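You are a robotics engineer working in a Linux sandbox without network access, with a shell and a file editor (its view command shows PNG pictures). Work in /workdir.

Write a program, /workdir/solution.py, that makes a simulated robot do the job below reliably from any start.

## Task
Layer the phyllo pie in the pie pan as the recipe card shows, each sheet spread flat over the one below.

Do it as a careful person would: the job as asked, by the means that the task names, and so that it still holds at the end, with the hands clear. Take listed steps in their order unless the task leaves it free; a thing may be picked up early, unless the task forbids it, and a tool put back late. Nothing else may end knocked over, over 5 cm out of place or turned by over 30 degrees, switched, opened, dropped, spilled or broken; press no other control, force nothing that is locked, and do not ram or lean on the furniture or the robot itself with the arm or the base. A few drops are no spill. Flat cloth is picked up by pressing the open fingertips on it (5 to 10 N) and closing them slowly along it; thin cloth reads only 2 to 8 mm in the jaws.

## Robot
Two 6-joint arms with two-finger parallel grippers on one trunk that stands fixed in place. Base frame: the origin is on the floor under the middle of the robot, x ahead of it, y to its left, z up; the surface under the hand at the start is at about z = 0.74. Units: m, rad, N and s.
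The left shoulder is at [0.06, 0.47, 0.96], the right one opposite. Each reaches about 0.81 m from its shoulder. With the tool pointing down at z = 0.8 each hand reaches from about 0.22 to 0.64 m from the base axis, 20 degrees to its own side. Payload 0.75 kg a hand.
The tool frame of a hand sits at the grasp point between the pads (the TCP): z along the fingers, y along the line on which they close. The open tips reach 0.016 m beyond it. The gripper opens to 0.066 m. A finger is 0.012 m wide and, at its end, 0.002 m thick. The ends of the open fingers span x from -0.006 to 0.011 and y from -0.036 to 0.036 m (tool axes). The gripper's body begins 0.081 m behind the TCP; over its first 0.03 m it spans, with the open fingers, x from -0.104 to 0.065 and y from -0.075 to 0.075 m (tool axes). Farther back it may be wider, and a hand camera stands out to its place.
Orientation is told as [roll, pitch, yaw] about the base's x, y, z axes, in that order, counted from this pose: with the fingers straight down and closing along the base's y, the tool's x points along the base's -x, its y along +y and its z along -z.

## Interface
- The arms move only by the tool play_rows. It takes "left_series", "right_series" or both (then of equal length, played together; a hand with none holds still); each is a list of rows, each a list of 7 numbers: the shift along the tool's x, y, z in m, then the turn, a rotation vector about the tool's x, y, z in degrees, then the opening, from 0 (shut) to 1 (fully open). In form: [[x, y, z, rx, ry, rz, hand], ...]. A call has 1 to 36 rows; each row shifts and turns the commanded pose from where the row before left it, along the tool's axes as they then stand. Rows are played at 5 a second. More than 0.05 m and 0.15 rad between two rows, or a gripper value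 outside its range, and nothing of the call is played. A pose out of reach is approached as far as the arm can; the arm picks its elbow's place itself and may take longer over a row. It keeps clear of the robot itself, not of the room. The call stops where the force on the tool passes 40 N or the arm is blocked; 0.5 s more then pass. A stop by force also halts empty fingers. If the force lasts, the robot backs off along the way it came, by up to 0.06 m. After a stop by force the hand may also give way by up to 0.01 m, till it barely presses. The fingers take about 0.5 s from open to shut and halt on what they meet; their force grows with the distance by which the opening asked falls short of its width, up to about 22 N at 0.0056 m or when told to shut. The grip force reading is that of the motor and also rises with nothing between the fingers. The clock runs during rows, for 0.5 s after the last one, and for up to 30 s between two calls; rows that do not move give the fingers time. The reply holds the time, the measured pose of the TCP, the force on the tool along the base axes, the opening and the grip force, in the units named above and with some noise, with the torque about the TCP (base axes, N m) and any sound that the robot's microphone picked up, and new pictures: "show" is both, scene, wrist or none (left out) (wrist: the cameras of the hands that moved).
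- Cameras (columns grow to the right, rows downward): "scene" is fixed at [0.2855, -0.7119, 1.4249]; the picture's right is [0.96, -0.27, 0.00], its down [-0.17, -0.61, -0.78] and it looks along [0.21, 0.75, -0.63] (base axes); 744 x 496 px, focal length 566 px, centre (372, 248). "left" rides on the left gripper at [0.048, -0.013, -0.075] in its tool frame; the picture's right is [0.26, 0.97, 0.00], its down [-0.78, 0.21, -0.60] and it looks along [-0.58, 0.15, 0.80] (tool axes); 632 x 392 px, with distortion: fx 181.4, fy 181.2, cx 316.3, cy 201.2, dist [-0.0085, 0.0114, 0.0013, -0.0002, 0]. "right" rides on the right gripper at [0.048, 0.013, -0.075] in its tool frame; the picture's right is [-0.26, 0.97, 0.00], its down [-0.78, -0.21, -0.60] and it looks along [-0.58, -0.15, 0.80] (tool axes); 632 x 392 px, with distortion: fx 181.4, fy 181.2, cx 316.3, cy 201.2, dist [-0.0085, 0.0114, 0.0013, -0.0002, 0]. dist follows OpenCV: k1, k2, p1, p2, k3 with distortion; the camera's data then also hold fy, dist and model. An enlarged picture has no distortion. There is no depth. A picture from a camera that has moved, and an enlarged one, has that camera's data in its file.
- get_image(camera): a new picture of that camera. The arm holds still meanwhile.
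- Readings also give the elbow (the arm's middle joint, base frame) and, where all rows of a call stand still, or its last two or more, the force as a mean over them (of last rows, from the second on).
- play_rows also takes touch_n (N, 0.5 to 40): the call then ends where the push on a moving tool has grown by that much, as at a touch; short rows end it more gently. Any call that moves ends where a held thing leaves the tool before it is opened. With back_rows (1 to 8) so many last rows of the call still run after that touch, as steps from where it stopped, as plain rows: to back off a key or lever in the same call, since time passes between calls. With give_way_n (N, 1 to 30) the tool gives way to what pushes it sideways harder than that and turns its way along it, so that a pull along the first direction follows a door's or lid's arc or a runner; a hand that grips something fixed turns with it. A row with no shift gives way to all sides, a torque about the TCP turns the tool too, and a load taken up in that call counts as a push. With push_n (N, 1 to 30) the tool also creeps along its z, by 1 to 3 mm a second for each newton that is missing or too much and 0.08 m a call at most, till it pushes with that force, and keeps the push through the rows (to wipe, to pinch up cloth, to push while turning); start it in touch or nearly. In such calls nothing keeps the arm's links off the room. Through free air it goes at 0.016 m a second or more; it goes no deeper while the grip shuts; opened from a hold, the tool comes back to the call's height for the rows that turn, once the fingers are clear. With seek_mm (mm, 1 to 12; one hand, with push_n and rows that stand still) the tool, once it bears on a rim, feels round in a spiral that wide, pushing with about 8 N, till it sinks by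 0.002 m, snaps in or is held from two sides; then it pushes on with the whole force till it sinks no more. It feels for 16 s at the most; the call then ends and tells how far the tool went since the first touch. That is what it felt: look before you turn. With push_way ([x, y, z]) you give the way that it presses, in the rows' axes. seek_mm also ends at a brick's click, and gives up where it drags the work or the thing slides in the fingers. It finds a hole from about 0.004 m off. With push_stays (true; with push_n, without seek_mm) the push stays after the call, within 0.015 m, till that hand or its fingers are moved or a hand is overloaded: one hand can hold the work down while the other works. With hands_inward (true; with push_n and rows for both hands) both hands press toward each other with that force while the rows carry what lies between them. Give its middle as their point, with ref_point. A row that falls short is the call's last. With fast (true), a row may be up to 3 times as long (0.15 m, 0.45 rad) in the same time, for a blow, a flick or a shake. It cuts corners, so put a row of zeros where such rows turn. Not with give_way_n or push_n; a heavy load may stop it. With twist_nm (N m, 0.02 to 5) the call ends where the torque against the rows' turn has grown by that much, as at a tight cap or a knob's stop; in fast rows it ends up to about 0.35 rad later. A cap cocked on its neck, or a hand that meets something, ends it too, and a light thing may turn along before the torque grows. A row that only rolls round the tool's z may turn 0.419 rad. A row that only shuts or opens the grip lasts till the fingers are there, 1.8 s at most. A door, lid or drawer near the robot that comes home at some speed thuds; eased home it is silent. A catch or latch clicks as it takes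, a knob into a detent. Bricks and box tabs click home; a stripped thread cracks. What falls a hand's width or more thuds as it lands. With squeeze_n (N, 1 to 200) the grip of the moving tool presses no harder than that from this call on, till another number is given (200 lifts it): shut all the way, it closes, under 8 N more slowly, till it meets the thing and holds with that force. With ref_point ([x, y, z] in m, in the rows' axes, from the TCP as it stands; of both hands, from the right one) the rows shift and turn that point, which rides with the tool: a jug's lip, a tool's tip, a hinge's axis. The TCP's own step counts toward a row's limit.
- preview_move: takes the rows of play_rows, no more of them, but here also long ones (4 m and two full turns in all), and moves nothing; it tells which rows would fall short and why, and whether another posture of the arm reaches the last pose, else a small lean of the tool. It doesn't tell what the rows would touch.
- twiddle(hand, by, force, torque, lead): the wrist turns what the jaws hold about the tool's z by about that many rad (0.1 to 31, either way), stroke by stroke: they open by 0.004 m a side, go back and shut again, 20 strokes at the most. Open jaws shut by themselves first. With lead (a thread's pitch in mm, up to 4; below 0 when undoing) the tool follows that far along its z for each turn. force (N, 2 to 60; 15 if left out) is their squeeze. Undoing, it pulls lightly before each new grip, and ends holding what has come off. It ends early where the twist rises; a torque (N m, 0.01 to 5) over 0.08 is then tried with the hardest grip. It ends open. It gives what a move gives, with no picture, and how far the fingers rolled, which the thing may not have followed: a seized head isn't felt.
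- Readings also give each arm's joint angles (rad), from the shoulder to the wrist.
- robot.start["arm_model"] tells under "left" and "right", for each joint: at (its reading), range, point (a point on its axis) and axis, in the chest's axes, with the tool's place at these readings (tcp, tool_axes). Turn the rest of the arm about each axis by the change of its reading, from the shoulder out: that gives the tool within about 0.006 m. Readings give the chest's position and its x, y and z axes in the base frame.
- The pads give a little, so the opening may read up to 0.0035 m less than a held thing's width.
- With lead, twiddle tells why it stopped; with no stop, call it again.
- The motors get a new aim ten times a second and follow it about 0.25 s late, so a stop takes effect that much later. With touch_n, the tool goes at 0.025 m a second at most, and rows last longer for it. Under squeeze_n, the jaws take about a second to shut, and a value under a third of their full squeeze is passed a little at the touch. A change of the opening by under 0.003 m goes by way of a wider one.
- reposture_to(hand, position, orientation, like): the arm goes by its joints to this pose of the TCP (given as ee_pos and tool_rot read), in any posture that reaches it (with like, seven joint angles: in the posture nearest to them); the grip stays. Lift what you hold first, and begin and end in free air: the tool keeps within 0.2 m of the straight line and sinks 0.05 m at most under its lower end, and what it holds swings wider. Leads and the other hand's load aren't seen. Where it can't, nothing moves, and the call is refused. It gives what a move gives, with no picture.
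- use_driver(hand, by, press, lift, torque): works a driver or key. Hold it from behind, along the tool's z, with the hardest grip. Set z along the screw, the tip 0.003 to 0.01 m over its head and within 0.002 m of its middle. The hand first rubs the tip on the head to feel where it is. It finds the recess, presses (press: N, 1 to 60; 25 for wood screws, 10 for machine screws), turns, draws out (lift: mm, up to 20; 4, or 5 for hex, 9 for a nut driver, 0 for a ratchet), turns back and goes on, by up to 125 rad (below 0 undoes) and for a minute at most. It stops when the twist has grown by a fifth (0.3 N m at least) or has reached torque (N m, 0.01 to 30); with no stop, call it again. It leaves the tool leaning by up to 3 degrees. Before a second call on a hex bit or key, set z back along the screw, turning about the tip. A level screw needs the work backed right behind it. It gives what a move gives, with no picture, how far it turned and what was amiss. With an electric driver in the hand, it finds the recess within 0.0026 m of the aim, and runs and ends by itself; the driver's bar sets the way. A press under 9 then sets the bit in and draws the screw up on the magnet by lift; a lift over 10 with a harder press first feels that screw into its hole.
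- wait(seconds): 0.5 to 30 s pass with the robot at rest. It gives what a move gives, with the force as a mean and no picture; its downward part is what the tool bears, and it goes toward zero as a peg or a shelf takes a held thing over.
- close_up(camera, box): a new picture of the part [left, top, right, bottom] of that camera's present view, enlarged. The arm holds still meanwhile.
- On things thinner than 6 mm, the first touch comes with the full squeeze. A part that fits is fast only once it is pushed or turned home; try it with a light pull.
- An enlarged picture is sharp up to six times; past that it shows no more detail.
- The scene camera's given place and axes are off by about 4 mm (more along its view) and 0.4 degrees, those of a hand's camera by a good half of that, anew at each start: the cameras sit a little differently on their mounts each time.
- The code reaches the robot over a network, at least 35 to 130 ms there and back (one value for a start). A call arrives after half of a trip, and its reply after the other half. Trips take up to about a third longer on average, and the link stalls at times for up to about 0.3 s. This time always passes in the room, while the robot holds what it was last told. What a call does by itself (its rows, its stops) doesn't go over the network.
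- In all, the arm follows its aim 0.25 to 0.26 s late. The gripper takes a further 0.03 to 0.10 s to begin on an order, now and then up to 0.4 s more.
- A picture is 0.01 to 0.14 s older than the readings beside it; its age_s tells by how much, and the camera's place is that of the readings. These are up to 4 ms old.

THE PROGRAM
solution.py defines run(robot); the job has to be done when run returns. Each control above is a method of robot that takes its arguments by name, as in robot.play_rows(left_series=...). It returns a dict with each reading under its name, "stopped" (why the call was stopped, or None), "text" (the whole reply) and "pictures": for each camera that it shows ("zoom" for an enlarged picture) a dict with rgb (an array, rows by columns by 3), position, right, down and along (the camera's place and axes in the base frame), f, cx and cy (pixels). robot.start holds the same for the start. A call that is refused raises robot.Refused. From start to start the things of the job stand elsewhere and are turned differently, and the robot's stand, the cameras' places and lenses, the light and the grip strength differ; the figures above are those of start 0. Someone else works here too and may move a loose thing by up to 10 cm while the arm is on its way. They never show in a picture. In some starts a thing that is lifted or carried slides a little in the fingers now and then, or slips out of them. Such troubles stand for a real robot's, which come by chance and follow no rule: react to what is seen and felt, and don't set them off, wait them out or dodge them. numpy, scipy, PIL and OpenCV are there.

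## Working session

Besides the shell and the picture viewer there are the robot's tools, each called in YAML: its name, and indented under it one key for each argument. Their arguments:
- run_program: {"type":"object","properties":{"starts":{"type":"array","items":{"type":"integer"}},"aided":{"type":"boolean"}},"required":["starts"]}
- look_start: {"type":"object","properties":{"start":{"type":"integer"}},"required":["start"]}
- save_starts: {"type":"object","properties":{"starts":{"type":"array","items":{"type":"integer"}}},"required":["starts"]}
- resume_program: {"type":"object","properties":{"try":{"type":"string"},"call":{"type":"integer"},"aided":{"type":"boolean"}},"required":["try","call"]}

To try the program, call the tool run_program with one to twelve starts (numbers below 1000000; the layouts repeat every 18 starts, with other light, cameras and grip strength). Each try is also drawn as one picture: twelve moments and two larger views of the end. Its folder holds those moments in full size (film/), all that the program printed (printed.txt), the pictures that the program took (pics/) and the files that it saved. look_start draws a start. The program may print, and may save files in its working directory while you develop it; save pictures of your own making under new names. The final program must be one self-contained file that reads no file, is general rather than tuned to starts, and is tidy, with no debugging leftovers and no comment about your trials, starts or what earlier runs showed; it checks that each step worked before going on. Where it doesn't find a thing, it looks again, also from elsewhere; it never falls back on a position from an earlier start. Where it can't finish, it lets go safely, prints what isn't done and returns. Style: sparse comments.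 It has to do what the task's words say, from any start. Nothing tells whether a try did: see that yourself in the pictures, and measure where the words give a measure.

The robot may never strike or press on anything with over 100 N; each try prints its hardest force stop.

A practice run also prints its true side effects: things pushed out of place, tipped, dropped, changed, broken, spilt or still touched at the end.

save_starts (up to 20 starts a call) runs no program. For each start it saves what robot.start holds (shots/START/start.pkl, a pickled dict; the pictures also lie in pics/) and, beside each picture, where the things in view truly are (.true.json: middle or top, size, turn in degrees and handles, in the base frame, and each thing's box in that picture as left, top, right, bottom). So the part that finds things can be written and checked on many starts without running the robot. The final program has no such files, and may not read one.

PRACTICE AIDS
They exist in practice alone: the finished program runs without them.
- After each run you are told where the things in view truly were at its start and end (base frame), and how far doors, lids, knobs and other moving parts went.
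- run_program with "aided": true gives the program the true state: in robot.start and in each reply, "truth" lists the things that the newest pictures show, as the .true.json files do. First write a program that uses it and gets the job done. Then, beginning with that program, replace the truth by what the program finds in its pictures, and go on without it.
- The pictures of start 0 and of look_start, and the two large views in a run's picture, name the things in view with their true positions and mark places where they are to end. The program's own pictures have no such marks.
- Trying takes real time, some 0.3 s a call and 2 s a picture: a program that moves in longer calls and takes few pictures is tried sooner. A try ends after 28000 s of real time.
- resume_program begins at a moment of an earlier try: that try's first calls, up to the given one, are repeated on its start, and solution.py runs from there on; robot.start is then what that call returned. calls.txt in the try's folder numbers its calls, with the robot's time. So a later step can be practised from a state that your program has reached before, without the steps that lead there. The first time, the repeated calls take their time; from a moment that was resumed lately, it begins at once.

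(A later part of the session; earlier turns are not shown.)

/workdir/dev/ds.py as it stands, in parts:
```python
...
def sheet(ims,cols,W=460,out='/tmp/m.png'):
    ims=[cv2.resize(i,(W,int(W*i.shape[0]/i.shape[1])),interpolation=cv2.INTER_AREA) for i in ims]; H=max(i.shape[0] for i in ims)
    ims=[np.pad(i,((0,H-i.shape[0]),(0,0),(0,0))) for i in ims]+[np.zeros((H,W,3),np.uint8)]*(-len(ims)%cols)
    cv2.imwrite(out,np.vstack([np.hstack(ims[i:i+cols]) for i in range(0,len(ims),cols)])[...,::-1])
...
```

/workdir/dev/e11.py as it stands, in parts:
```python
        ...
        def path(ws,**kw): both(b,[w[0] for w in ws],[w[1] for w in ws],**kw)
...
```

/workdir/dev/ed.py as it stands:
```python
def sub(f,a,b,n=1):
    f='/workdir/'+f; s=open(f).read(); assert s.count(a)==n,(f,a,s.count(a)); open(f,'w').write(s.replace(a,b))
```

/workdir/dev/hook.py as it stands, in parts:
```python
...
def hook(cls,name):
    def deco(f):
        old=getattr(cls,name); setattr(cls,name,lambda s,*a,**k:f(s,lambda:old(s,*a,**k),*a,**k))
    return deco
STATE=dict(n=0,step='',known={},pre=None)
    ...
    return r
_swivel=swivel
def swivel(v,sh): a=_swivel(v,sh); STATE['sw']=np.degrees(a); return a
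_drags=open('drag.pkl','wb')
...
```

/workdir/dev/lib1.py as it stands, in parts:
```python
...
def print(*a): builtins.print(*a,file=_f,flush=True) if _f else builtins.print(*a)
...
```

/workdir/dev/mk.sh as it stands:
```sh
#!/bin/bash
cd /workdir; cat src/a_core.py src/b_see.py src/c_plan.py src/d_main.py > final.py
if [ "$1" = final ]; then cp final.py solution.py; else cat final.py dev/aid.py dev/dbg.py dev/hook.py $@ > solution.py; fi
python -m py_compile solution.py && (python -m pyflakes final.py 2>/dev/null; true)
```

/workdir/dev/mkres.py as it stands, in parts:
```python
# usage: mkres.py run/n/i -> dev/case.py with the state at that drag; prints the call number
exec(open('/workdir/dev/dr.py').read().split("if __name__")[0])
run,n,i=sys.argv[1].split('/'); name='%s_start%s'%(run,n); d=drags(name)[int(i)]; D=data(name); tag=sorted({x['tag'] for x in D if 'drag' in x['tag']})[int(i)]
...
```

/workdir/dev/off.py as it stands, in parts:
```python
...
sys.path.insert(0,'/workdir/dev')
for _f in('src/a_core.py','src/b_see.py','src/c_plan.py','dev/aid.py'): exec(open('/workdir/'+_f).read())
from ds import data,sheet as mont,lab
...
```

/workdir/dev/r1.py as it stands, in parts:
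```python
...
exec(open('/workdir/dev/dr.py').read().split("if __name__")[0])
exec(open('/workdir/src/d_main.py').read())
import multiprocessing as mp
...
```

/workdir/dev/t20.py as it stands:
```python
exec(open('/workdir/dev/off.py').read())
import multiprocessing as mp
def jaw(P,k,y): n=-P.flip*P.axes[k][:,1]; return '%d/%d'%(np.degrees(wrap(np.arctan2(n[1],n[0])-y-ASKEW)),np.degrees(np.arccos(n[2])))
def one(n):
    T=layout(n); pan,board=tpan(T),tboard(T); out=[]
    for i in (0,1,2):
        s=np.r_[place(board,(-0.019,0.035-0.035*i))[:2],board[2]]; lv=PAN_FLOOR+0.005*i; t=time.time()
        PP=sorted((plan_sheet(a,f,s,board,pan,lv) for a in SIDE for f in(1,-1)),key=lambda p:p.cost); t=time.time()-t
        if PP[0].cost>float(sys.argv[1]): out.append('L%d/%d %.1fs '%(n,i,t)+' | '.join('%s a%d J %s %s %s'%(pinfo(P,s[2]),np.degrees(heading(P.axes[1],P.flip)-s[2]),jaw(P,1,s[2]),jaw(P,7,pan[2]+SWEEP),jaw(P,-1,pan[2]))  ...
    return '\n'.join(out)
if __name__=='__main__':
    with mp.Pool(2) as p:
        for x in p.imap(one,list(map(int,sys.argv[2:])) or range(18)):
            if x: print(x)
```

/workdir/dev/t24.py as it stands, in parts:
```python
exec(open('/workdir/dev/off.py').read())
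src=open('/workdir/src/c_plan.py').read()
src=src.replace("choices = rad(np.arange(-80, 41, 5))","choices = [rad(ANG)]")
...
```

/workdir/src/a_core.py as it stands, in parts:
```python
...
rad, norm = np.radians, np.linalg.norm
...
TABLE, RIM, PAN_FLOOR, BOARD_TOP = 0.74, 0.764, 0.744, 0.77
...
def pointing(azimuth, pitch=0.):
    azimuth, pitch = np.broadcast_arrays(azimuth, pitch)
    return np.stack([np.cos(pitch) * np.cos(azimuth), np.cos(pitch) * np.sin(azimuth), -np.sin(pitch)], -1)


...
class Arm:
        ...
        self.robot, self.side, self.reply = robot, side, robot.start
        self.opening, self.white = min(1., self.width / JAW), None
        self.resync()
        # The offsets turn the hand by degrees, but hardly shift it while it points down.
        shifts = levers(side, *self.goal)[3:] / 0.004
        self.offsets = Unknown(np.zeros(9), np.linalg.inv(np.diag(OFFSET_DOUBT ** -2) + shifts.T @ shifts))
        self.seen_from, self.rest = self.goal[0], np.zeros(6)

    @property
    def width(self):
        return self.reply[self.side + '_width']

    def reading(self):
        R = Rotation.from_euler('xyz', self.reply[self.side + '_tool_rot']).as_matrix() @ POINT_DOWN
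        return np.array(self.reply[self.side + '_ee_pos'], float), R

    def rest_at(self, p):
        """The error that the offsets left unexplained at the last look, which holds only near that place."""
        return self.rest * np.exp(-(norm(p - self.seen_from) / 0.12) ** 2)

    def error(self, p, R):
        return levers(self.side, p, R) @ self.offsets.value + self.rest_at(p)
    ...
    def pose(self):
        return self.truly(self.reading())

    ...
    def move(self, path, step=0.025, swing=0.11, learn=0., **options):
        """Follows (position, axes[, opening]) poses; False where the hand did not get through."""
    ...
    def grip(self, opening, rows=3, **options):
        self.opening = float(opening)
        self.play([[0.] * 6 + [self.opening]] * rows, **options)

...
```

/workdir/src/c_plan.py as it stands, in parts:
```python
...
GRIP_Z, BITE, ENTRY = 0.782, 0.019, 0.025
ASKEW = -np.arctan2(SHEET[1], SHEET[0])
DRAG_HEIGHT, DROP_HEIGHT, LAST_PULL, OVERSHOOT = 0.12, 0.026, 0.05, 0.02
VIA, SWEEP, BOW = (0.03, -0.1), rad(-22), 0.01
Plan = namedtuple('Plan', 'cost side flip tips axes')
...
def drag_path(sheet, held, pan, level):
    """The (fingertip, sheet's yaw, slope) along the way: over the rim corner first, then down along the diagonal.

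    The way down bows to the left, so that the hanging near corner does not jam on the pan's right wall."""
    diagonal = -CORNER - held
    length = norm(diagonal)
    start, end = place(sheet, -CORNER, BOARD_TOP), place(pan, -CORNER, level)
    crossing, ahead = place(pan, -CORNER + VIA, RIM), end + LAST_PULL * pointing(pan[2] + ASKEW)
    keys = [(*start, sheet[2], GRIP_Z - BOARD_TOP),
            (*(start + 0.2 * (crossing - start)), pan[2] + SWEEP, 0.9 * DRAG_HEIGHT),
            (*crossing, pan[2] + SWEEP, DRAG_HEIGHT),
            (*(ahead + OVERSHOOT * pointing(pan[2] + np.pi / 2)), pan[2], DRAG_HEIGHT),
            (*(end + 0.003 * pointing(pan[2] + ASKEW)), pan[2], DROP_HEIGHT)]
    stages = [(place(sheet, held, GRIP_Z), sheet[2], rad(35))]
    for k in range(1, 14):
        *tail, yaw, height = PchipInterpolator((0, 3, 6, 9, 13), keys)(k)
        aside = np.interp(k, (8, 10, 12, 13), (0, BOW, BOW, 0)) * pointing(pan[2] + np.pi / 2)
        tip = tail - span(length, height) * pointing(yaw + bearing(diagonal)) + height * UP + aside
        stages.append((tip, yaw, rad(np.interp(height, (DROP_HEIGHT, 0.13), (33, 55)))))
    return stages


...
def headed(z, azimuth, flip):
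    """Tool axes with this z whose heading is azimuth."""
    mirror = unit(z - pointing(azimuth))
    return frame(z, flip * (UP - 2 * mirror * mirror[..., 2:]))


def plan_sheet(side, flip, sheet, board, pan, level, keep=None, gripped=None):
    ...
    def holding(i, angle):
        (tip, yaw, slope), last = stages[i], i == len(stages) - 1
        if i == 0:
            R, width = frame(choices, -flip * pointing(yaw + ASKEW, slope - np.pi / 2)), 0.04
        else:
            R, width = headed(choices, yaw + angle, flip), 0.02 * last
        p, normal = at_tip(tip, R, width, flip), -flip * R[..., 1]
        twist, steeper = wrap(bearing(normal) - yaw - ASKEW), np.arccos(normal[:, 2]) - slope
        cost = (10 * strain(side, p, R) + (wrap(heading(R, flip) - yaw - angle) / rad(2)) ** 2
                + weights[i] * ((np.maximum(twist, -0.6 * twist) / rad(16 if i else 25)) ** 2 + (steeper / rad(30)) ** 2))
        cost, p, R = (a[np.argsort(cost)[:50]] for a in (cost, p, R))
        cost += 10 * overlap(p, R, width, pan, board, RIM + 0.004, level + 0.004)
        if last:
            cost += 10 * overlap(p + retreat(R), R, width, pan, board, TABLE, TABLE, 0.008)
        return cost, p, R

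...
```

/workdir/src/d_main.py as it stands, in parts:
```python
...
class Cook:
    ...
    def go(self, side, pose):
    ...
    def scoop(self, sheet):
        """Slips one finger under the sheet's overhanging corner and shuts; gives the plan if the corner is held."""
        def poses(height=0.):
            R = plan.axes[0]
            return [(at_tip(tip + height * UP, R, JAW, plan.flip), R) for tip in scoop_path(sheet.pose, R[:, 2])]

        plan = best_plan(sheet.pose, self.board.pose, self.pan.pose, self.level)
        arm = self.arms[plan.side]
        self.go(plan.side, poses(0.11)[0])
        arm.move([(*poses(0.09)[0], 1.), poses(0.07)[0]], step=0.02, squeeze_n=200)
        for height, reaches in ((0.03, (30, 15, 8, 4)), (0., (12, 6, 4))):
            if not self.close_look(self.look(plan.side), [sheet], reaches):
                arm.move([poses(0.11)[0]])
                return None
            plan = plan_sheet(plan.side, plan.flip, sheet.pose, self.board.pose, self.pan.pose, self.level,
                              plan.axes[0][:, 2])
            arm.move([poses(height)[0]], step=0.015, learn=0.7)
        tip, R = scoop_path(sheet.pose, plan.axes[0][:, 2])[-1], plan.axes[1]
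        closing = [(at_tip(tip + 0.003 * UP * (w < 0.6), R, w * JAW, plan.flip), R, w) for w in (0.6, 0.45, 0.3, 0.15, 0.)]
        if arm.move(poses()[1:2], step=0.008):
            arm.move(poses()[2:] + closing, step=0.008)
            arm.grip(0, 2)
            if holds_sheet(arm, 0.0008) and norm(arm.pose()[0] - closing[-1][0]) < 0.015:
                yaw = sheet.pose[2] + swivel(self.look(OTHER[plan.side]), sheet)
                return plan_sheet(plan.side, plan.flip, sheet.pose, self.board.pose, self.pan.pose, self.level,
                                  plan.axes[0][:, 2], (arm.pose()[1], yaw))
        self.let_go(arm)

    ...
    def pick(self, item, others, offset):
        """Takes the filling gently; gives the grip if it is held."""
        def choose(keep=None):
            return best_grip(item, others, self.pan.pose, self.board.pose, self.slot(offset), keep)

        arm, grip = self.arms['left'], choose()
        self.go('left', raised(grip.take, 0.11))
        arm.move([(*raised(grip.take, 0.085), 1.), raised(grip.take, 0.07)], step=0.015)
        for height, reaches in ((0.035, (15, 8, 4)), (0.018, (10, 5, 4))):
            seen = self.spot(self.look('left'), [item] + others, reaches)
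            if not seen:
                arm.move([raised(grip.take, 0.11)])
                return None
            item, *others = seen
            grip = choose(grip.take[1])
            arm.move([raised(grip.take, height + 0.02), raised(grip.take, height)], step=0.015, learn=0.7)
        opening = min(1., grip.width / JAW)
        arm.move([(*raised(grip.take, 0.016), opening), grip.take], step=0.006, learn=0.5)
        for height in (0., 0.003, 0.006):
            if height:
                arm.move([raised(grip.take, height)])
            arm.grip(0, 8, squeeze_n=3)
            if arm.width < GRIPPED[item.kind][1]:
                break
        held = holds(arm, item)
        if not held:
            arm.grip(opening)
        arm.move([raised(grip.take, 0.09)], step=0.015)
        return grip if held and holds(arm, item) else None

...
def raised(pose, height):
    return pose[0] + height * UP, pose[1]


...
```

```bash
cd /workdir; export OMP_NUM_THREADS=1 OPENBLAS_NUM_THREADS=1; dev/mk.sh; python dev/d12.py 038 039 2>&1 | tail -32
```

```text
71 bad ['038/51/1', '039/42/0']
YAW mean 2.9 sd 4.1
   sd 3.6 +0.15*gJ +1.9
   sd 3.7 +0.06*angle +4.9
   sd 3.4 +0.16*gJ +0.80*hand +1.7
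   sd 3.5 +0.06*angle -0.03*Ay -1.4
   sd 3.3 +0.14*gJ -0.02*Ay +0.85*hand -2.6
   sd 3.3 +0.06*angle -0.03*Ay +0.76*hand -2.2
MX mean 6.4 sd 6.9
   sd 6.5 +0.06*Cy +29.1
   sd 6.6 +0.42*tx +45.8
   sd 6.2 +0.38*garea +0.48*tx +50.5
   sd 6.3 +0.05*Cy +0.37*tx +61.8
   sd 5.8 +0.32*gslope +0.06*Cx +0.70*tx +51.3
   sd 5.8 +0.05*Cx +0.68*tx -0.60*ty +106.8
MY mean 2.4 sd 7.0
   sd 6.6 -0.05*Ay -9.8
   sd 6.6 +0.17*gJ +1.1
   sd 6.4 -0.05*Ay +0.33*ty -32.3
   sd 6.4 +0.16*gJ +2.26*i -1.1
   sd 6.0 +0.40*garea +2.80*i +0.50*ty -35.9
   sd 6.1 +0.35*garea -0.05*Ay +0.42*ty -38.2
AC8 mean -46.1 sd 8.7
   sd 7.3 +0.32*byaw -45.8
   sd 7.4 +0.35*gJ -48.7
   sd 6.6 +0.13*angle +0.26*byaw -42.0
   sd 6.7 +0.16*angle -0.08*Ay -58.9
   sd 6.3 +0.65*earea +0.29*byaw +4.80*right -49.1
   sd 6.4 +0.75*earea -0.12*Ay -0.70*tz -53.9
0.5784305074691021
```

```bash
cd /workdir; cat > /tmp/e.py <<'E'
import sys; sys.path.insert(0,'/workdir/dev')
from ed import sub
sub('src/c_plan.py',"VIA, SWEEP, BOW = (0.03, -0.1), rad(-22), 0.01","VIA, SWEEP, BOW, LEAD = (0.03, -0.1), rad(-22), 0.01, rad(-3.5)")
sub('src/c_plan.py',"""    keys = [(*start, sheet[2], GRIP_Z - BOARD_TOP),
            (*(start + 0.2 * (crossing - start)), pan[2] + SWEEP, 0.9 * DRAG_HEIGHT),
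            (*crossing, pan[2] + SWEEP, DRAG_HEIGHT),
            (*(ahead + OVERSHOOT * pointing(pan[2] + np.pi / 2)), pan[2], DRAG_HEIGHT),
            (*(end + 0.003 * pointing(pan[2] + ASKEW)), pan[2], DROP_HEIGHT)]
""","""    lag = 0.25 * (sheet[2] - pan[2])
    keys = [(*start, sheet[2], GRIP_Z - BOARD_TOP),
            (*(start + 0.2 * (crossing - start)), pan[2] + SWEEP, 0.9 * DRAG_HEIGHT),
            (*crossing, pan[2] + SWEEP - lag, DRAG_HEIGHT),
            (*(ahead + OVERSHOOT * pointing(pan[2] + np.pi / 2)), pan[2] - lag, DRAG_HEIGHT),
            (*end, pan[2], DROP_HEIGHT)]
""")
sub('src/c_plan.py',"""        else:
            R, width = headed(choices, yaw + angle, flip), 0.02 * last
""","""        else:
            angle += LEAD
            R, width = headed(choices, yaw + angle, flip), 0.02 * last
""")
sub('src/a_core.py',"""    def reading(self):
""","""    @property
    def borne(self):
        return self.reply[self.side + '_ft_force'][2]

    def reading(self):
""")
sub('src/d_main.py',"""        arm.move([(*raised(grip.take, 0.016), opening), grip.take], step=0.006, learn=0.5)
        for height in (0., 0.003, 0.006):
            if height:
                arm.move([raised(grip.take, height)])
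""","""        arm.move([(*raised(grip.take, 0.016), opening), grip.take], step=0.006)
        for stuck in range(4):
            # So gentle a squeeze cannot shut fingertips that bear on the mat.
            if stuck or arm.borne > 6:
                arm.move([(*raised(grip.take, arm.pose()[0][2] - grip.take[0][2] + 0.0015), opening if not stuck else 0.)])
""")
sub('src/d_main.py',"""        if arm.move(poses()[1:2], step=0.008):
            arm.move(poses()[2:] + closing, step=0.008)
""","""        if arm.move(poses()[1:2], step=0.008, learn=0.7):
            arm.move(poses()[1:] + closing, step=0.008)
""")
E
python /tmp/e.py; grep -n "stuck" -A3 src/d_main.py
```

```text
188:        for stuck in range(4):
189-            # So gentle a squeeze cannot shut fingertips that bear on the mat.
190:            if stuck or arm.borne > 6:
191:                arm.move([(*raised(grip.take, arm.pose()[0][2] - grip.take[0][2] + 0.0015), opening if not stuck else 0.)])
192-            arm.grip(0, 8, squeeze_n=3)
193-            if arm.width < GRIPPED[item.kind][1]:
194-                break
```

```bash
cd /workdir; cat > /tmp/e.py <<'E'
import sys; sys.path.insert(0,'/workdir/dev')
from ed import sub
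sub('src/d_main.py',"arm.move([(*raised(grip.take, arm.pose()[0][2] - grip.take[0][2] + 0.0015), opening if not stuck else 0.)])","arm.move([raised(grip.take, arm.pose()[0][2] - grip.take[0][2] + 0.0015)])")
sub('dev/hook.py',"_swivel=swivel\n","""@hook(Arm,'move')
def _(s,go,path,**k):
    r=go()
    if k.get('learn') and k.get('step')==0.008: STATE['miss']=((s.reading()[0]-s.goal[0])*1e3).round().astype(int); builtins.print('   entry miss',STATE['miss'],file=_calls)
    return r
_swivel=swivel
""")
E
python /tmp/e.py; export OMP_NUM_THREADS=1 OPENBLAS_NUM_THREADS=1; dev/mk.sh; timeout 550 python dev/t20.py 22 2>&1 | cut -c1-170 | tail -60
```

```text
L5/0 2.6s r+1 c 24 s-82,54 g-4,73 e-22,40 a-21 J 7/74 -7/64 1/40 | l+1 c 56 s-86,34 g-70,45 e-76,40 a-62 J -7/48 -2/39 2/47
L5/1 2.6s r+1 c 32 s-82,58 g-4,73 e-22,35 a-21 J 7/74 -7/64 -2/36 | r-1 c137 s-66,58 g-16,73 e-28,45 a-26 J 4/73 -15/67 1/45
L5/2 2.8s r+1 c 32 s-82,58 g-4,73 e-22,35 a-21 J 7/74 -7/64 -2/36 | r-1 c143 s-66,58 g-16,73 e-28,45 a-26 J 4/73 -15/67 1/45
L6/0 2.7s l-1 c 23 s-6,50 g-28,45 e-10,58 a-30 J 1/45 -6/53 3/58 | r+1 c 24 s6,42 g-4,35 e50,65 a-9 J 2/38 0/53 1/77
L7/0 2.8s r+1 c 28 s-58,46 g2,40 e8,58 a-5 J 7/44 -12/63 3/69 | r-1 c 35 s14,58 g14,45 e14,51 a2 J 13/51 -6/58 7/64
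L7/1 2.7s r-1 c 24 s10,50 g2,40 e8,58 a-5 J 7/44 -12/63 3/69 | r+1 c 26 s2,54 g2,40 e8,58 a-5 J 7/44 -12/63 3/69
L7/2 2.7s r+1 c 24 s-18,46 g2,45 e8,58 a-7 J 9/48 -12/63 3/69 | r-1 c 24 s-18,46 g2,45 e8,58 a-7 J 9/48 -12/63 3/69
L12/0 2.7s l-1 c 28 s2,50 g-28,51 e-16,73 a-30 J 1/51 -4/59 1/73 | r+1 c 44 s6,46 g26,35 e74,51 a15 J 15/45 1/62 8/87
L15/1 2.7s r+1 c 44 s-66,58 g20,51 e8,40 a4 J 17/57 -4/76 1/59 | l+1 c 86 s-82,38 g-76,40 e-94,35 a-67 J -7/44 -3/49 0/42
L15/2 2.7s r+1 c 46 s-66,50 g14,51 e8,45 a0 J 14/56 -10/82 0/65 | r-1 c155 s-58,58 g14,51 e8,51 a0 J 14/56 -10/82 7/64
```

run_program:
  starts: [95,69,87,66,60,78,61,65,67,57,68,70]
  aided: true

```text
start 95: the program ran to its end; ended at 277 s after 182 calls; force stops 0; side effects: none; picture: runs/042_start95/film.png
truly, at the start (base frame, m): half phyllo sheet middle [0.387, -0.363, 0.77], its own corners [[0.263, -0.279, 0.763], [0.27, -0.457, 0.763], [0.512, -0.447, 0.77], [0.504, -0.269, 0.77]], 100% lying open; half phyllo sheet middle [0.385, -0.328, 0.77], its own corners [[0.262, -0.244, 0.762], [0.269, -0.422, 0.763], [0.51, -0.412, 0.771], [0.503, -0.234, 0.77]], 100% lying open; half phyllo sheet middle [0.384, -0.293, 0.77], its own corners [[0.26, -0.209, 0.762], [0.267, -0.387, 0.764], [0.509, -0.377, 0.771], [0.501, -0.199, 0.77]], 100% lying open; butter pat middle [0.285, 0.137, 0.745], turned -105.0 degrees; butter pat middle [0.582, 0.34, 0.753], turned -33.0 degrees; feta slice middle [0.321, 0.291, 0.745], turned -64.0 degrees; feta slice middle [0.578, 0.145, 0.753], turned -166.0 degrees; pie pan middle [0.472, -0.051, 0.752], turned -90.0 degrees; dough board middle [0.405, -0.327, 0.755], turned -88.0 degrees; filling board middle [0.511, 0.243, 0.744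], turned -91.0 degrees
truly, at the end (base frame, m): half phyllo sheet middle [0.479, -0.056, 0.755], its own corners [[0.351, 0.021, 0.76], [0.366, -0.154, 0.749], [0.605, -0.135, 0.744], [0.591, 0.041, 0.745]], 100% lying open; half phyllo sheet middle [0.47, -0.048, 0.748], its own corners [[0.35, 0.038, 0.757], [0.351, -0.137, 0.747], [0.59, -0.137, 0.746], [0.59, 0.041, 0.744]], 100% lying open; half phyllo sheet middle [0.475, -0.053, 0.744], its own corners [[0.354, 0.034, 0.753], [0.354, -0.143, 0.744], [0.597, -0.141, 0.744], [0.596, 0.037, 0.744]], 100% lying open; pie pan middle [0.472, -0.051, 0.752], turned -90.0 degrees
The pie is layered.

start 69: the program ran to its end; ended at 249 s after 163 calls; force stops 0; side effects: none; picture: runs/042_start69/film.png
truly, at the start (base frame, m): half phyllo sheet middle [0.429, -0.299, 0.77], its own corners [[0.291, -0.24, 0.763], [0.333, -0.413, 0.763], [0.568, -0.357, 0.77], [0.526, -0.184, 0.77]], 100% lying open; half phyllo sheet middle [0.421, -0.265, 0.77], its own corners [[0.284, -0.206, 0.762], [0.324, -0.379, 0.763], [0.56, -0.323, 0.771], [0.518, -0.15, 0.77]], 100% lying open; half phyllo sheet middle [0.413, -0.231, 0.77], its own corners [[0.275, -0.172, 0.762], [0.316, -0.345, 0.764], [0.552, -0.289, 0.771], [0.51, -0.116, 0.77]], 100% lying open; butter pat middle [0.603, 0.35, 0.751], turned 75.0 degrees; butter pat middle [0.307, 0.343, 0.745], turned -123.0 degrees; feta slice middle [0.409, 0.363, 0.753], turned 157.0 degrees; feta slice middle [0.528, 0.264, 0.753], turned 94.0 degrees; pie pan middle [0.444, 0.071, 0.752], turned -94.0 degrees; filling board middle [0.489, 0.357, 0.744], turned -115.0 degrees; dough board middle [0.44, -0.26, 0.755], turned -77.0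 degrees
truly, at the end (base frame, m): half phyllo sheet middle [0.447, 0.089, 0.758], its own corners [[0.32, 0.158, 0.777], [0.338, -0.012, 0.744], [0.577, 0.016, 0.744], [0.556, 0.189, 0.77]], 100% lying open; half phyllo sheet middle [0.448, 0.083, 0.75], its own corners [[0.331, 0.172, 0.758], [0.328, -0.004, 0.745], [0.568, -0.007, 0.748], [0.568, 0.171, 0.757]], 98% lying open; half phyllo sheet middle [0.446, 0.079, 0.745], its own corners [[0.327, 0.168, 0.757], [0.323, -0.008, 0.744], [0.566, -0.011, 0.744], [0.568, 0.167, 0.744]], 100% lying open; pie pan middle [0.444, 0.071, 0.752], turned -94.0 degrees
The pie is layered.

start 87: the program ran to its end; ended at 253 s after 167 calls; force stops 0; side effects: none; picture: runs/042_start87/film.png
truly, at the start (base frame, m): half phyllo sheet middle [0.429, -0.299, 0.77], its own corners [[0.291, -0.24, 0.763], [0.333, -0.413, 0.763], [0.568, -0.357, 0.77], [0.526, -0.184, 0.77]], 100% lying open; half phyllo sheet middle [0.421, -0.265, 0.77], its own corners [[0.284, -0.206, 0.762], [0.324, -0.379, 0.763], [0.56, -0.323, 0.771], [0.518, -0.15, 0.77]], 100% lying open; half phyllo sheet middle [0.413, -0.231, 0.77], its own corners [[0.275, -0.172, 0.762], [0.316, -0.345, 0.764], [0.552, -0.289, 0.771], [0.51, -0.116, 0.77]], 100% lying open; butter pat middle [0.603, 0.35, 0.751], turned 75.0 degrees; butter pat middle [0.307, 0.343, 0.745], turned -123.0 degrees; feta slice middle [0.409, 0.363, 0.753], turned 157.0 degrees; feta slice middle [0.528, 0.264, 0.753], turned 94.0 degrees; pie pan middle [0.444, 0.071, 0.752], turned -94.0 degrees; filling board middle [0.489, 0.357, 0.744], turned -115.0 degrees; dough board middle [0.44, -0.26, 0.755], turned -77.0 degrees; recipe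 card middle [0.767, 0.033, 0.873], turned -90.0 degrees
truly, at the end (base frame, m): half phyllo sheet middle [0.438, 0.087, 0.757], its own corners [[0.316, 0.174, 0.757], [0.318, -0.003, 0.765], [0.557, 0.001, 0.745], [0.557, 0.172, 0.763]], 100% lying open; half phyllo sheet middle [0.448, 0.083, 0.748], its own corners [[0.33, 0.169, 0.756], [0.332, -0.007, 0.749], [0.565, -0.006, 0.744], [0.567, 0.17, 0.753]], 100% lying open; half phyllo sheet middle [0.436, 0.059, 0.744], its own corners [[0.326, 0.162, 0.744], [0.304, -0.014, 0.744], [0.545, -0.044, 0.751], [0.568, 0.132, 0.744]], 100% lying open; butter pat middle [0.434, 0.019, 0.749], turned -7.0 degrees; pie pan middle [0.444, 0.071, 0.752], turned -94.0 degrees
The pie is layered.

start 66: the program ran to its end; ended at 254 s after 167 calls; force stops 0; side effects: none; picture: runs/042_start66/film.png
truly, at the start (base frame, m): half phyllo sheet middle [0.41, -0.205, 0.77], its own corners [[0.315, -0.09, 0.763], [0.271, -0.262, 0.763], [0.505, -0.321, 0.77], [0.549, -0.149, 0.77]], 100% lying open; half phyllo sheet middle [0.418, -0.171, 0.77], its own corners [[0.324, -0.056, 0.762], [0.28, -0.228, 0.763], [0.514, -0.287, 0.771], [0.558, -0.115, 0.77]], 100% lying open; half phyllo sheet middle [0.427, -0.137, 0.77], its own corners [[0.332, -0.022, 0.762], [0.288, -0.194, 0.764], [0.523, -0.254, 0.771], [0.566, -0.081, 0.77]], 100% lying open; butter pat middle [0.361, 0.54, 0.753], turned -16.0 degrees; butter pat middle [0.265, 0.289, 0.745], turned -98.0 degrees; feta slice middle [0.438, 0.557, 0.753], turned 153.0 degrees; feta slice middle [0.423, 0.345, 0.751], turned -144.0 degrees; pie pan middle [0.4, 0.123, 0.752], turned 90.0 degrees; dough board middle [0.438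, -0.176, 0.755], turned -104.0 degrees; filling board middle [0.398, 0.458, 0.744], turned -76.0 degrees
truly, at the end (base frame, m): half phyllo sheet middle [0.392, 0.114, 0.755], its own corners [[0.279, 0.208, 0.767], [0.266, 0.036, 0.745], [0.506, 0.016, 0.753], [0.518, 0.192, 0.745]], 100% lying open; half phyllo sheet middle [0.392, 0.118, 0.749], its own corners [[0.279, 0.215, 0.751], [0.267, 0.038, 0.744], [0.506, 0.021, 0.751], [0.517, 0.198, 0.745]], 100% lying open; half phyllo sheet middle [0.401, 0.127, 0.744], its own corners [[0.276, 0.209, 0.751], [0.284, 0.032, 0.744], [0.527, 0.044, 0.744], [0.517, 0.222, 0.744]], 100% lying open; pie pan middle [0.4, 0.123, 0.752], turned 90.0 degrees
The pie is layered.

start 60: the program ran to its end; ended at 252 s after 166 calls; force stops 0; side effects: none; picture: runs/042_start60/film.png
truly, at the start (base frame, m): half phyllo sheet middle [0.429, -0.298, 0.77], its own corners [[0.354, -0.169, 0.763], [0.284, -0.333, 0.763], [0.506, -0.428, 0.77], [0.576, -0.264, 0.77]], 100% lying open; half phyllo sheet middle [0.443, -0.266, 0.77], its own corners [[0.368, -0.137, 0.762], [0.297, -0.301, 0.763], [0.52, -0.396, 0.771], [0.59, -0.232, 0.77]], 100% lying open; half phyllo sheet middle [0.457, -0.234, 0.77], its own corners [[0.381, -0.105, 0.762], [0.311, -0.268, 0.764], [0.533, -0.364, 0.771], [0.603, -0.2, 0.77]], 100% lying open; butter pat middle [0.442, 0.459, 0.745], turned -168.0 degrees; butter pat middle [0.336, 0.234, 0.745], turned -144.0 degrees; feta slice middle [0.513, 0.338, 0.753], turned 178.0 degrees; feta slice middle [0.306, 0.332, 0.745], turned -75.0 degrees; pie pan middle [0.418, 0.052, 0.752], turned -89.0 degrees; dough board middle [0.461, -0.274, 0.755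], turned -113.0 degrees; filling board middle [0.511, 0.304, 0.744], turned -94.0 degrees
truly, at the end (base frame, m): half phyllo sheet middle [0.414, 0.052, 0.755], its own corners [[0.295, 0.142, 0.747], [0.293, -0.035, 0.751], [0.533, -0.038, 0.748], [0.536, 0.139, 0.744]], 100% lying open; half phyllo sheet middle [0.407, 0.043, 0.749], its own corners [[0.295, 0.141, 0.745], [0.28, -0.035, 0.749], [0.518, -0.054, 0.755], [0.535, 0.121, 0.745]], 100% lying open; half phyllo sheet middle [0.416, 0.053, 0.744], its own corners [[0.29, 0.134, 0.745], [0.301, -0.043, 0.744], [0.543, -0.028, 0.744], [0.532, 0.15, 0.744]], 100% lying open; pie pan middle [0.418, 0.052, 0.752], turned -89.0 degrees
The pie is layered.

start 78: the program ran to its end; ended at 244 s after 164 calls; force stops 0; side effects: none; picture: runs/042_start78/film.png
truly, at the start (base frame, m): half phyllo sheet middle [0.429, -0.298, 0.77], its own corners [[0.354, -0.169, 0.763], [0.284, -0.333, 0.763], [0.506, -0.428, 0.77], [0.576, -0.264, 0.77]], 100% lying open; half phyllo sheet middle [0.443, -0.266, 0.77], its own corners [[0.368, -0.137, 0.762], [0.297, -0.301, 0.763], [0.52, -0.396, 0.771], [0.59, -0.232, 0.77]], 100% lying open; half phyllo sheet middle [0.457, -0.234, 0.77], its own corners [[0.381, -0.105, 0.762], [0.311, -0.268, 0.764], [0.533, -0.364, 0.771], [0.603, -0.2, 0.77]], 100% lying open; butter pat middle [0.442, 0.459, 0.745], turned -168.0 degrees; butter pat middle [0.336, 0.234, 0.745], turned -144.0 degrees; feta slice middle [0.513, 0.338, 0.753], turned 178.0 degrees; feta slice middle [0.306, 0.332, 0.745], turned -75.0 degrees; pie pan middle [0.418, 0.052, 0.752], turned -89.0 degrees; dough board middle [0.461, -0.274, 0.755], turned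 -113.0 degrees; filling board middle [0.511, 0.304, 0.744], turned -94.0 degrees
truly, at the end (base frame, m): half phyllo sheet middle [0.412, 0.055, 0.755], its own corners [[0.292, 0.139, 0.773], [0.294, -0.037, 0.75], [0.535, -0.031, 0.748], [0.53, 0.145, 0.744]], 100% lying open; half phyllo sheet middle [0.409, 0.045, 0.749], its own corners [[0.297, 0.137, 0.77], [0.284, -0.036, 0.746], [0.524, -0.05, 0.753], [0.533, 0.127, 0.744]], 100% lying open; half phyllo sheet middle [0.409, 0.055, 0.745], its own corners [[0.284, 0.127, 0.769], [0.295, -0.044, 0.745], [0.537, -0.024, 0.744], [0.522, 0.154, 0.744]], 100% lying open; pie pan middle [0.418, 0.052, 0.752], turned -89.0 degrees
The pie is layered.

start 61: the program ran to its end; ended at 268 s after 179 calls; force stops 0; side effects: none; picture: runs/042_start61/film.png
truly, at the start (base frame, m): half phyllo sheet middle [0.467, -0.316, 0.77], its own corners [[0.326, -0.266, 0.763], [0.378, -0.436, 0.763], [0.609, -0.366, 0.77], [0.558, -0.196, 0.77]], 100% lying open; half phyllo sheet middle [0.457, -0.283, 0.77], its own corners [[0.317, -0.232, 0.762], [0.368, -0.403, 0.763], [0.599, -0.333, 0.771], [0.548, -0.162, 0.77]], 100% lying open; half phyllo sheet middle [0.447, -0.249, 0.77], its own corners [[0.306, -0.199, 0.762], [0.357, -0.369, 0.764], [0.589, -0.299, 0.771], [0.538, -0.129, 0.77]], 100% lying open; butter pat middle [0.364, 0.249, 0.745], turned 52.0 degrees; butter pat middle [0.49, 0.256, 0.753], turned -131.0 degrees; feta slice middle [0.443, 0.485, 0.745], turned 97.0 degrees; feta slice middle [0.648, 0.345, 0.75], turned -1.0 degrees; pie pan middle [0.434, 0.039, 0.752], turned -84.0 degrees; dough board middle [0.476, -0.277, 0.755], turned -73.0 degrees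; filling board middle [0.524, 0.347, 0.744], turned -82.0 degrees
truly, at the end (base frame, m): half phyllo sheet middle [0.427, 0.05, 0.755], its own corners [[0.297, 0.112, 0.774], [0.327, -0.06, 0.745], [0.562, -0.013, 0.744], [0.526, 0.157, 0.756]], 100% lying open; half phyllo sheet middle [0.426, 0.049, 0.748], its own corners [[0.297, 0.112, 0.769], [0.324, -0.059, 0.745], [0.557, -0.02, 0.745], [0.528, 0.156, 0.745]], 100% lying open; half phyllo sheet middle [0.431, 0.038, 0.745], its own corners [[0.303, 0.107, 0.761], [0.323, -0.067, 0.744], [0.564, -0.034, 0.744], [0.54, 0.142, 0.744]], 100% lying open; pie pan middle [0.434, 0.039, 0.752], turned -84.0 degrees
The pie is layered.

start 65: the program ran to its end; ended at 267 s after 180 calls; force stops 0; side effects: none; picture: runs/042_start65/film.png
truly, at the start (base frame, m): half phyllo sheet middle [0.527, -0.33, 0.77], its own corners [[0.388, -0.275, 0.763], [0.433, -0.447, 0.763], [0.667, -0.385, 0.77], [0.622, -0.213, 0.77]], 100% lying open; half phyllo sheet middle [0.518, -0.297, 0.77], its own corners [[0.379, -0.241, 0.762], [0.424, -0.413, 0.763], [0.658, -0.352, 0.771], [0.613, -0.179, 0.77]], 100% lying open; half phyllo sheet middle [0.509, -0.263, 0.77], its own corners [[0.37, -0.207, 0.762], [0.415, -0.379, 0.764], [0.649, -0.318, 0.771], [0.604, -0.146, 0.77]], 100% lying open; butter pat middle [0.554, 0.422, 0.745], turned 11.0 degrees; butter pat middle [0.571, 0.327, 0.753], turned 43.0 degrees; feta slice middle [0.344, 0.305, 0.745], turned -21.0 degrees; feta slice middle [0.44, 0.23, 0.753], turned 20.0 degrees; pie pan middle [0.472, 0.032, 0.752], turned -88.0 degrees; dough board middle [0.538, -0.291, 0.755], turned -75.0 degrees; filling board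 middle [0.5, 0.27, 0.744], turned -90.0 degrees
truly, at the end (base frame, m): half phyllo sheet middle [0.475, 0.042, 0.758], its own corners [[0.345, 0.113, 0.773], [0.367, -0.06, 0.745], [0.606, -0.029, 0.744], [0.583, 0.145, 0.77]], 100% lying open; half phyllo sheet middle [0.47, 0.035, 0.749], its own corners [[0.346, 0.109, 0.766], [0.36, -0.063, 0.744], [0.596, -0.043, 0.745], [0.58, 0.133, 0.757]], 99% lying open; half phyllo sheet middle [0.478, 0.031, 0.744], its own corners [[0.351, 0.11, 0.745], [0.364, -0.067, 0.744], [0.606, -0.048, 0.744], [0.592, 0.129, 0.744]], 100% lying open; pie pan middle [0.472, 0.033, 0.752], turned -88.0 degrees
The pie is layered.

start 67: the program ran to its end; ended at 249 s after 166 calls; force stops 0; side effects: none; picture: runs/042_start67/film.png
truly, at the start (base frame, m): half phyllo sheet middle [0.479, -0.186, 0.77], its own corners [[0.339, -0.133, 0.763], [0.387, -0.304, 0.763], [0.62, -0.238, 0.77], [0.572, -0.067, 0.77]], 100% lying open; half phyllo sheet middle [0.47, -0.152, 0.77], its own corners [[0.33, -0.099, 0.762], [0.378, -0.27, 0.763], [0.611, -0.205, 0.771], [0.562, -0.033, 0.77]], 100% lying open; half phyllo sheet middle [0.46, -0.118, 0.77], its own corners [[0.32, -0.065, 0.762], [0.368, -0.236, 0.764], [0.601, -0.171, 0.771], [0.553, 0.0, 0.77]], 100% lying open; butter pat middle [0.391, 0.333, 0.753], turned -59.0 degrees; butter pat middle [0.378, 0.539, 0.749], turned 2.0 degrees; feta slice middle [0.311, 0.43, 0.753], turned 143.0 degrees; feta slice middle [0.435, 0.435, 0.753], turned -124.0 degrees; pie pan middle [0.45, 0.163, 0.752], turned -94.0 degrees; dough board middle [0.489, -0.146, 0.755], turned -74.0 degrees; filling board middle [0.372, 0.423, 0.744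], turned -91.0 degrees
truly, at the end (base frame, m): half phyllo sheet middle [0.442, 0.161, 0.755], its own corners [[0.334, 0.262, 0.766], [0.311, 0.089, 0.744], [0.549, 0.058, 0.744], [0.571, 0.233, 0.745]], 100% lying open; half phyllo sheet middle [0.452, 0.165, 0.748], its own corners [[0.343, 0.259, 0.762], [0.328, 0.085, 0.744], [0.563, 0.066, 0.744], [0.578, 0.243, 0.745]], 100% lying open; half phyllo sheet middle [0.459, 0.17, 0.745], its own corners [[0.339, 0.256, 0.758], [0.338, 0.08, 0.744], [0.581, 0.082, 0.744], [0.58, 0.26, 0.745]], 100% lying open; pie pan middle [0.45, 0.163, 0.752], turned -94.0 degrees
The pie is layered.

start 57: the program ran to its end; ended at 247 s after 163 calls; force stops 0; side effects: none; picture: runs/042_start57/film.png
truly, at the start (base frame, m): half phyllo sheet middle [0.517, -0.382, 0.77], its own corners [[0.376, -0.333, 0.763], [0.429, -0.503, 0.763], [0.66, -0.431, 0.77], [0.607, -0.261, 0.77]], 100% lying open; half phyllo sheet middle [0.507, -0.349, 0.77], its own corners [[0.366, -0.299, 0.762], [0.418, -0.469, 0.763], [0.649, -0.398, 0.771], [0.597, -0.228, 0.77]], 100% lying open; half phyllo sheet middle [0.497, -0.315, 0.77], its own corners [[0.356, -0.266, 0.762], [0.408, -0.436, 0.764], [0.639, -0.364, 0.771], [0.586, -0.194, 0.77]], 100% lying open; butter pat middle [0.624, 0.325, 0.753], turned 116.0 degrees; butter pat middle [0.519, 0.259, 0.753], turned 132.0 degrees; feta slice middle [0.625, 0.245, 0.753], turned 126.0 degrees; feta slice middle [0.362, 0.304, 0.745], turned -155.0 degrees; pie pan middle [0.516, -0.031, 0.752], turned -88.0 degrees
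truly, at the end (base frame, m): half phyllo sheet middle [0.513, -0.036, 0.754], its own corners [[0.389, 0.049, 0.756], [0.395, -0.127, 0.744], [0.636, -0.121, 0.746], [0.631, 0.055, 0.745]], 100% lying open; half phyllo sheet middle [0.519, -0.03, 0.748], its own corners [[0.392, 0.049, 0.748], [0.408, -0.128, 0.745], [0.645, -0.11, 0.746], [0.631, 0.067, 0.744]], 100% lying open; half phyllo sheet middle [0.522, -0.04, 0.744], its own corners [[0.401, 0.048, 0.744], [0.4, -0.129, 0.744], [0.643, -0.13, 0.744], [0.643, 0.048, 0.744]], 100% lying open; pie pan middle [0.516, -0.031, 0.752], turned -88.0 degrees
The pie is layered.

start 68: the program ran to its end; ended at 248 s after 166 calls; force stops 0; side effects: none; picture: runs/042_start68/film.png
truly, at the start (base frame, m): half phyllo sheet middle [0.446, -0.266, 0.77], its own corners [[0.336, -0.164, 0.763], [0.317, -0.341, 0.763], [0.557, -0.368, 0.77], [0.577, -0.191, 0.77]], 100% lying open; half phyllo sheet middle [0.45, -0.231, 0.77], its own corners [[0.34, -0.13, 0.762], [0.321, -0.306, 0.763], [0.561, -0.333, 0.771], [0.58, -0.156, 0.77]], 100% lying open; half phyllo sheet middle [0.454, -0.196, 0.77], its own corners [[0.344, -0.095, 0.762], [0.324, -0.272, 0.764], [0.565, -0.298, 0.771], [0.584, -0.121, 0.77]], 100% lying open; butter pat middle [0.394, 0.444, 0.745], turned 80.0 degrees; butter pat middle [0.581, 0.396, 0.753], turned 77.0 degrees; feta slice middle [0.667, 0.373, 0.752], turned 24.0 degrees; feta slice middle [0.436, 0.303, 0.75], turned -120.0 degrees; pie pan middle [0.509, 0.073, 0.752], turned -98.0 degrees; dough board middle [0.47, -0.233, 0.755], turned -96.0 degrees; filling board middle [0.56, 0.367, 0.744], turned -81.0 degrees
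truly, at the end (base frame, m): half phyllo sheet middle [0.509, 0.083, 0.755], its own corners [[0.395, 0.177, 0.764], [0.384, 0.002, 0.751], [0.624, -0.012, 0.744], [0.632, 0.164, 0.75]], 100% lying open; half phyllo sheet middle [0.501, 0.066, 0.749], its own corners [[0.403, 0.179, 0.749], [0.364, 0.006, 0.749], [0.598, -0.047, 0.751], [0.637, 0.126, 0.744]], 100% lying open; half phyllo sheet middle [0.507, 0.071, 0.744], its own corners [[0.398, 0.176, 0.747], [0.375, -0.001, 0.744], [0.615, -0.033, 0.744], [0.639, 0.143, 0.744]], 100% lying open; pie pan middle [0.509, 0.073, 0.752], turned -98.0 degrees
The pie is layered.

start 70: the program ran to its end; ended at 266 s after 183 calls; force stops 0; side effects: none; picture: runs/042_start70/film.png
truly, at the start (base frame, m): half phyllo sheet middle [0.414, -0.272, 0.77], its own corners [[0.293, -0.184, 0.763], [0.294, -0.362, 0.763], [0.536, -0.361, 0.77], [0.535, -0.183, 0.77]], 100% lying open; half phyllo sheet middle [0.414, -0.237, 0.77], its own corners [[0.294, -0.149, 0.762], [0.294, -0.327, 0.763], [0.536, -0.326, 0.771], [0.535, -0.148, 0.77]], 100% lying open; half phyllo sheet middle [0.414, -0.202, 0.77], its own corners [[0.293, -0.114, 0.762], [0.294, -0.292, 0.764], [0.536, -0.291, 0.771], [0.535, -0.113, 0.77]], 100% lying open; butter pat middle [0.307, 0.503, 0.745], turned -55.0 degrees; butter pat middle [0.599, 0.248, 0.745], turned 128.0 degrees; feta slice middle [0.449, 0.488, 0.751], turned -121.0 degrees; feta slice middle [0.312, 0.26, 0.75], turned -107.0 degrees; pie pan middle [0.483, 0.081, 0.752], turned -88.0 degrees; dough board middle [0.434, -0.237, 0.755], turned -90.0 degrees; filling board middle [0.45, 0.37, 0.744], turned -90.0 degrees
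truly, at the end (base frame, m): half phyllo sheet middle [0.488, 0.094, 0.757], its own corners [[0.361, 0.164, 0.776], [0.379, -0.007, 0.745], [0.617, 0.019, 0.744], [0.596, 0.191, 0.744]], 100% lying open; half phyllo sheet middle [0.476, 0.08, 0.748], its own corners [[0.36, 0.172, 0.744], [0.355, -0.005, 0.745], [0.592, -0.012, 0.745], [0.595, 0.165, 0.749]], 100% lying open; half phyllo sheet middle [0.484, 0.063, 0.745], its own corners [[0.359, 0.146, 0.748], [0.367, -0.03, 0.752], [0.609, -0.021, 0.744], [0.602, 0.157, 0.744]], 100% lying open; pie pan middle [0.483, 0.081, 0.752], turned -88.0 degrees
The pie is layered.
```

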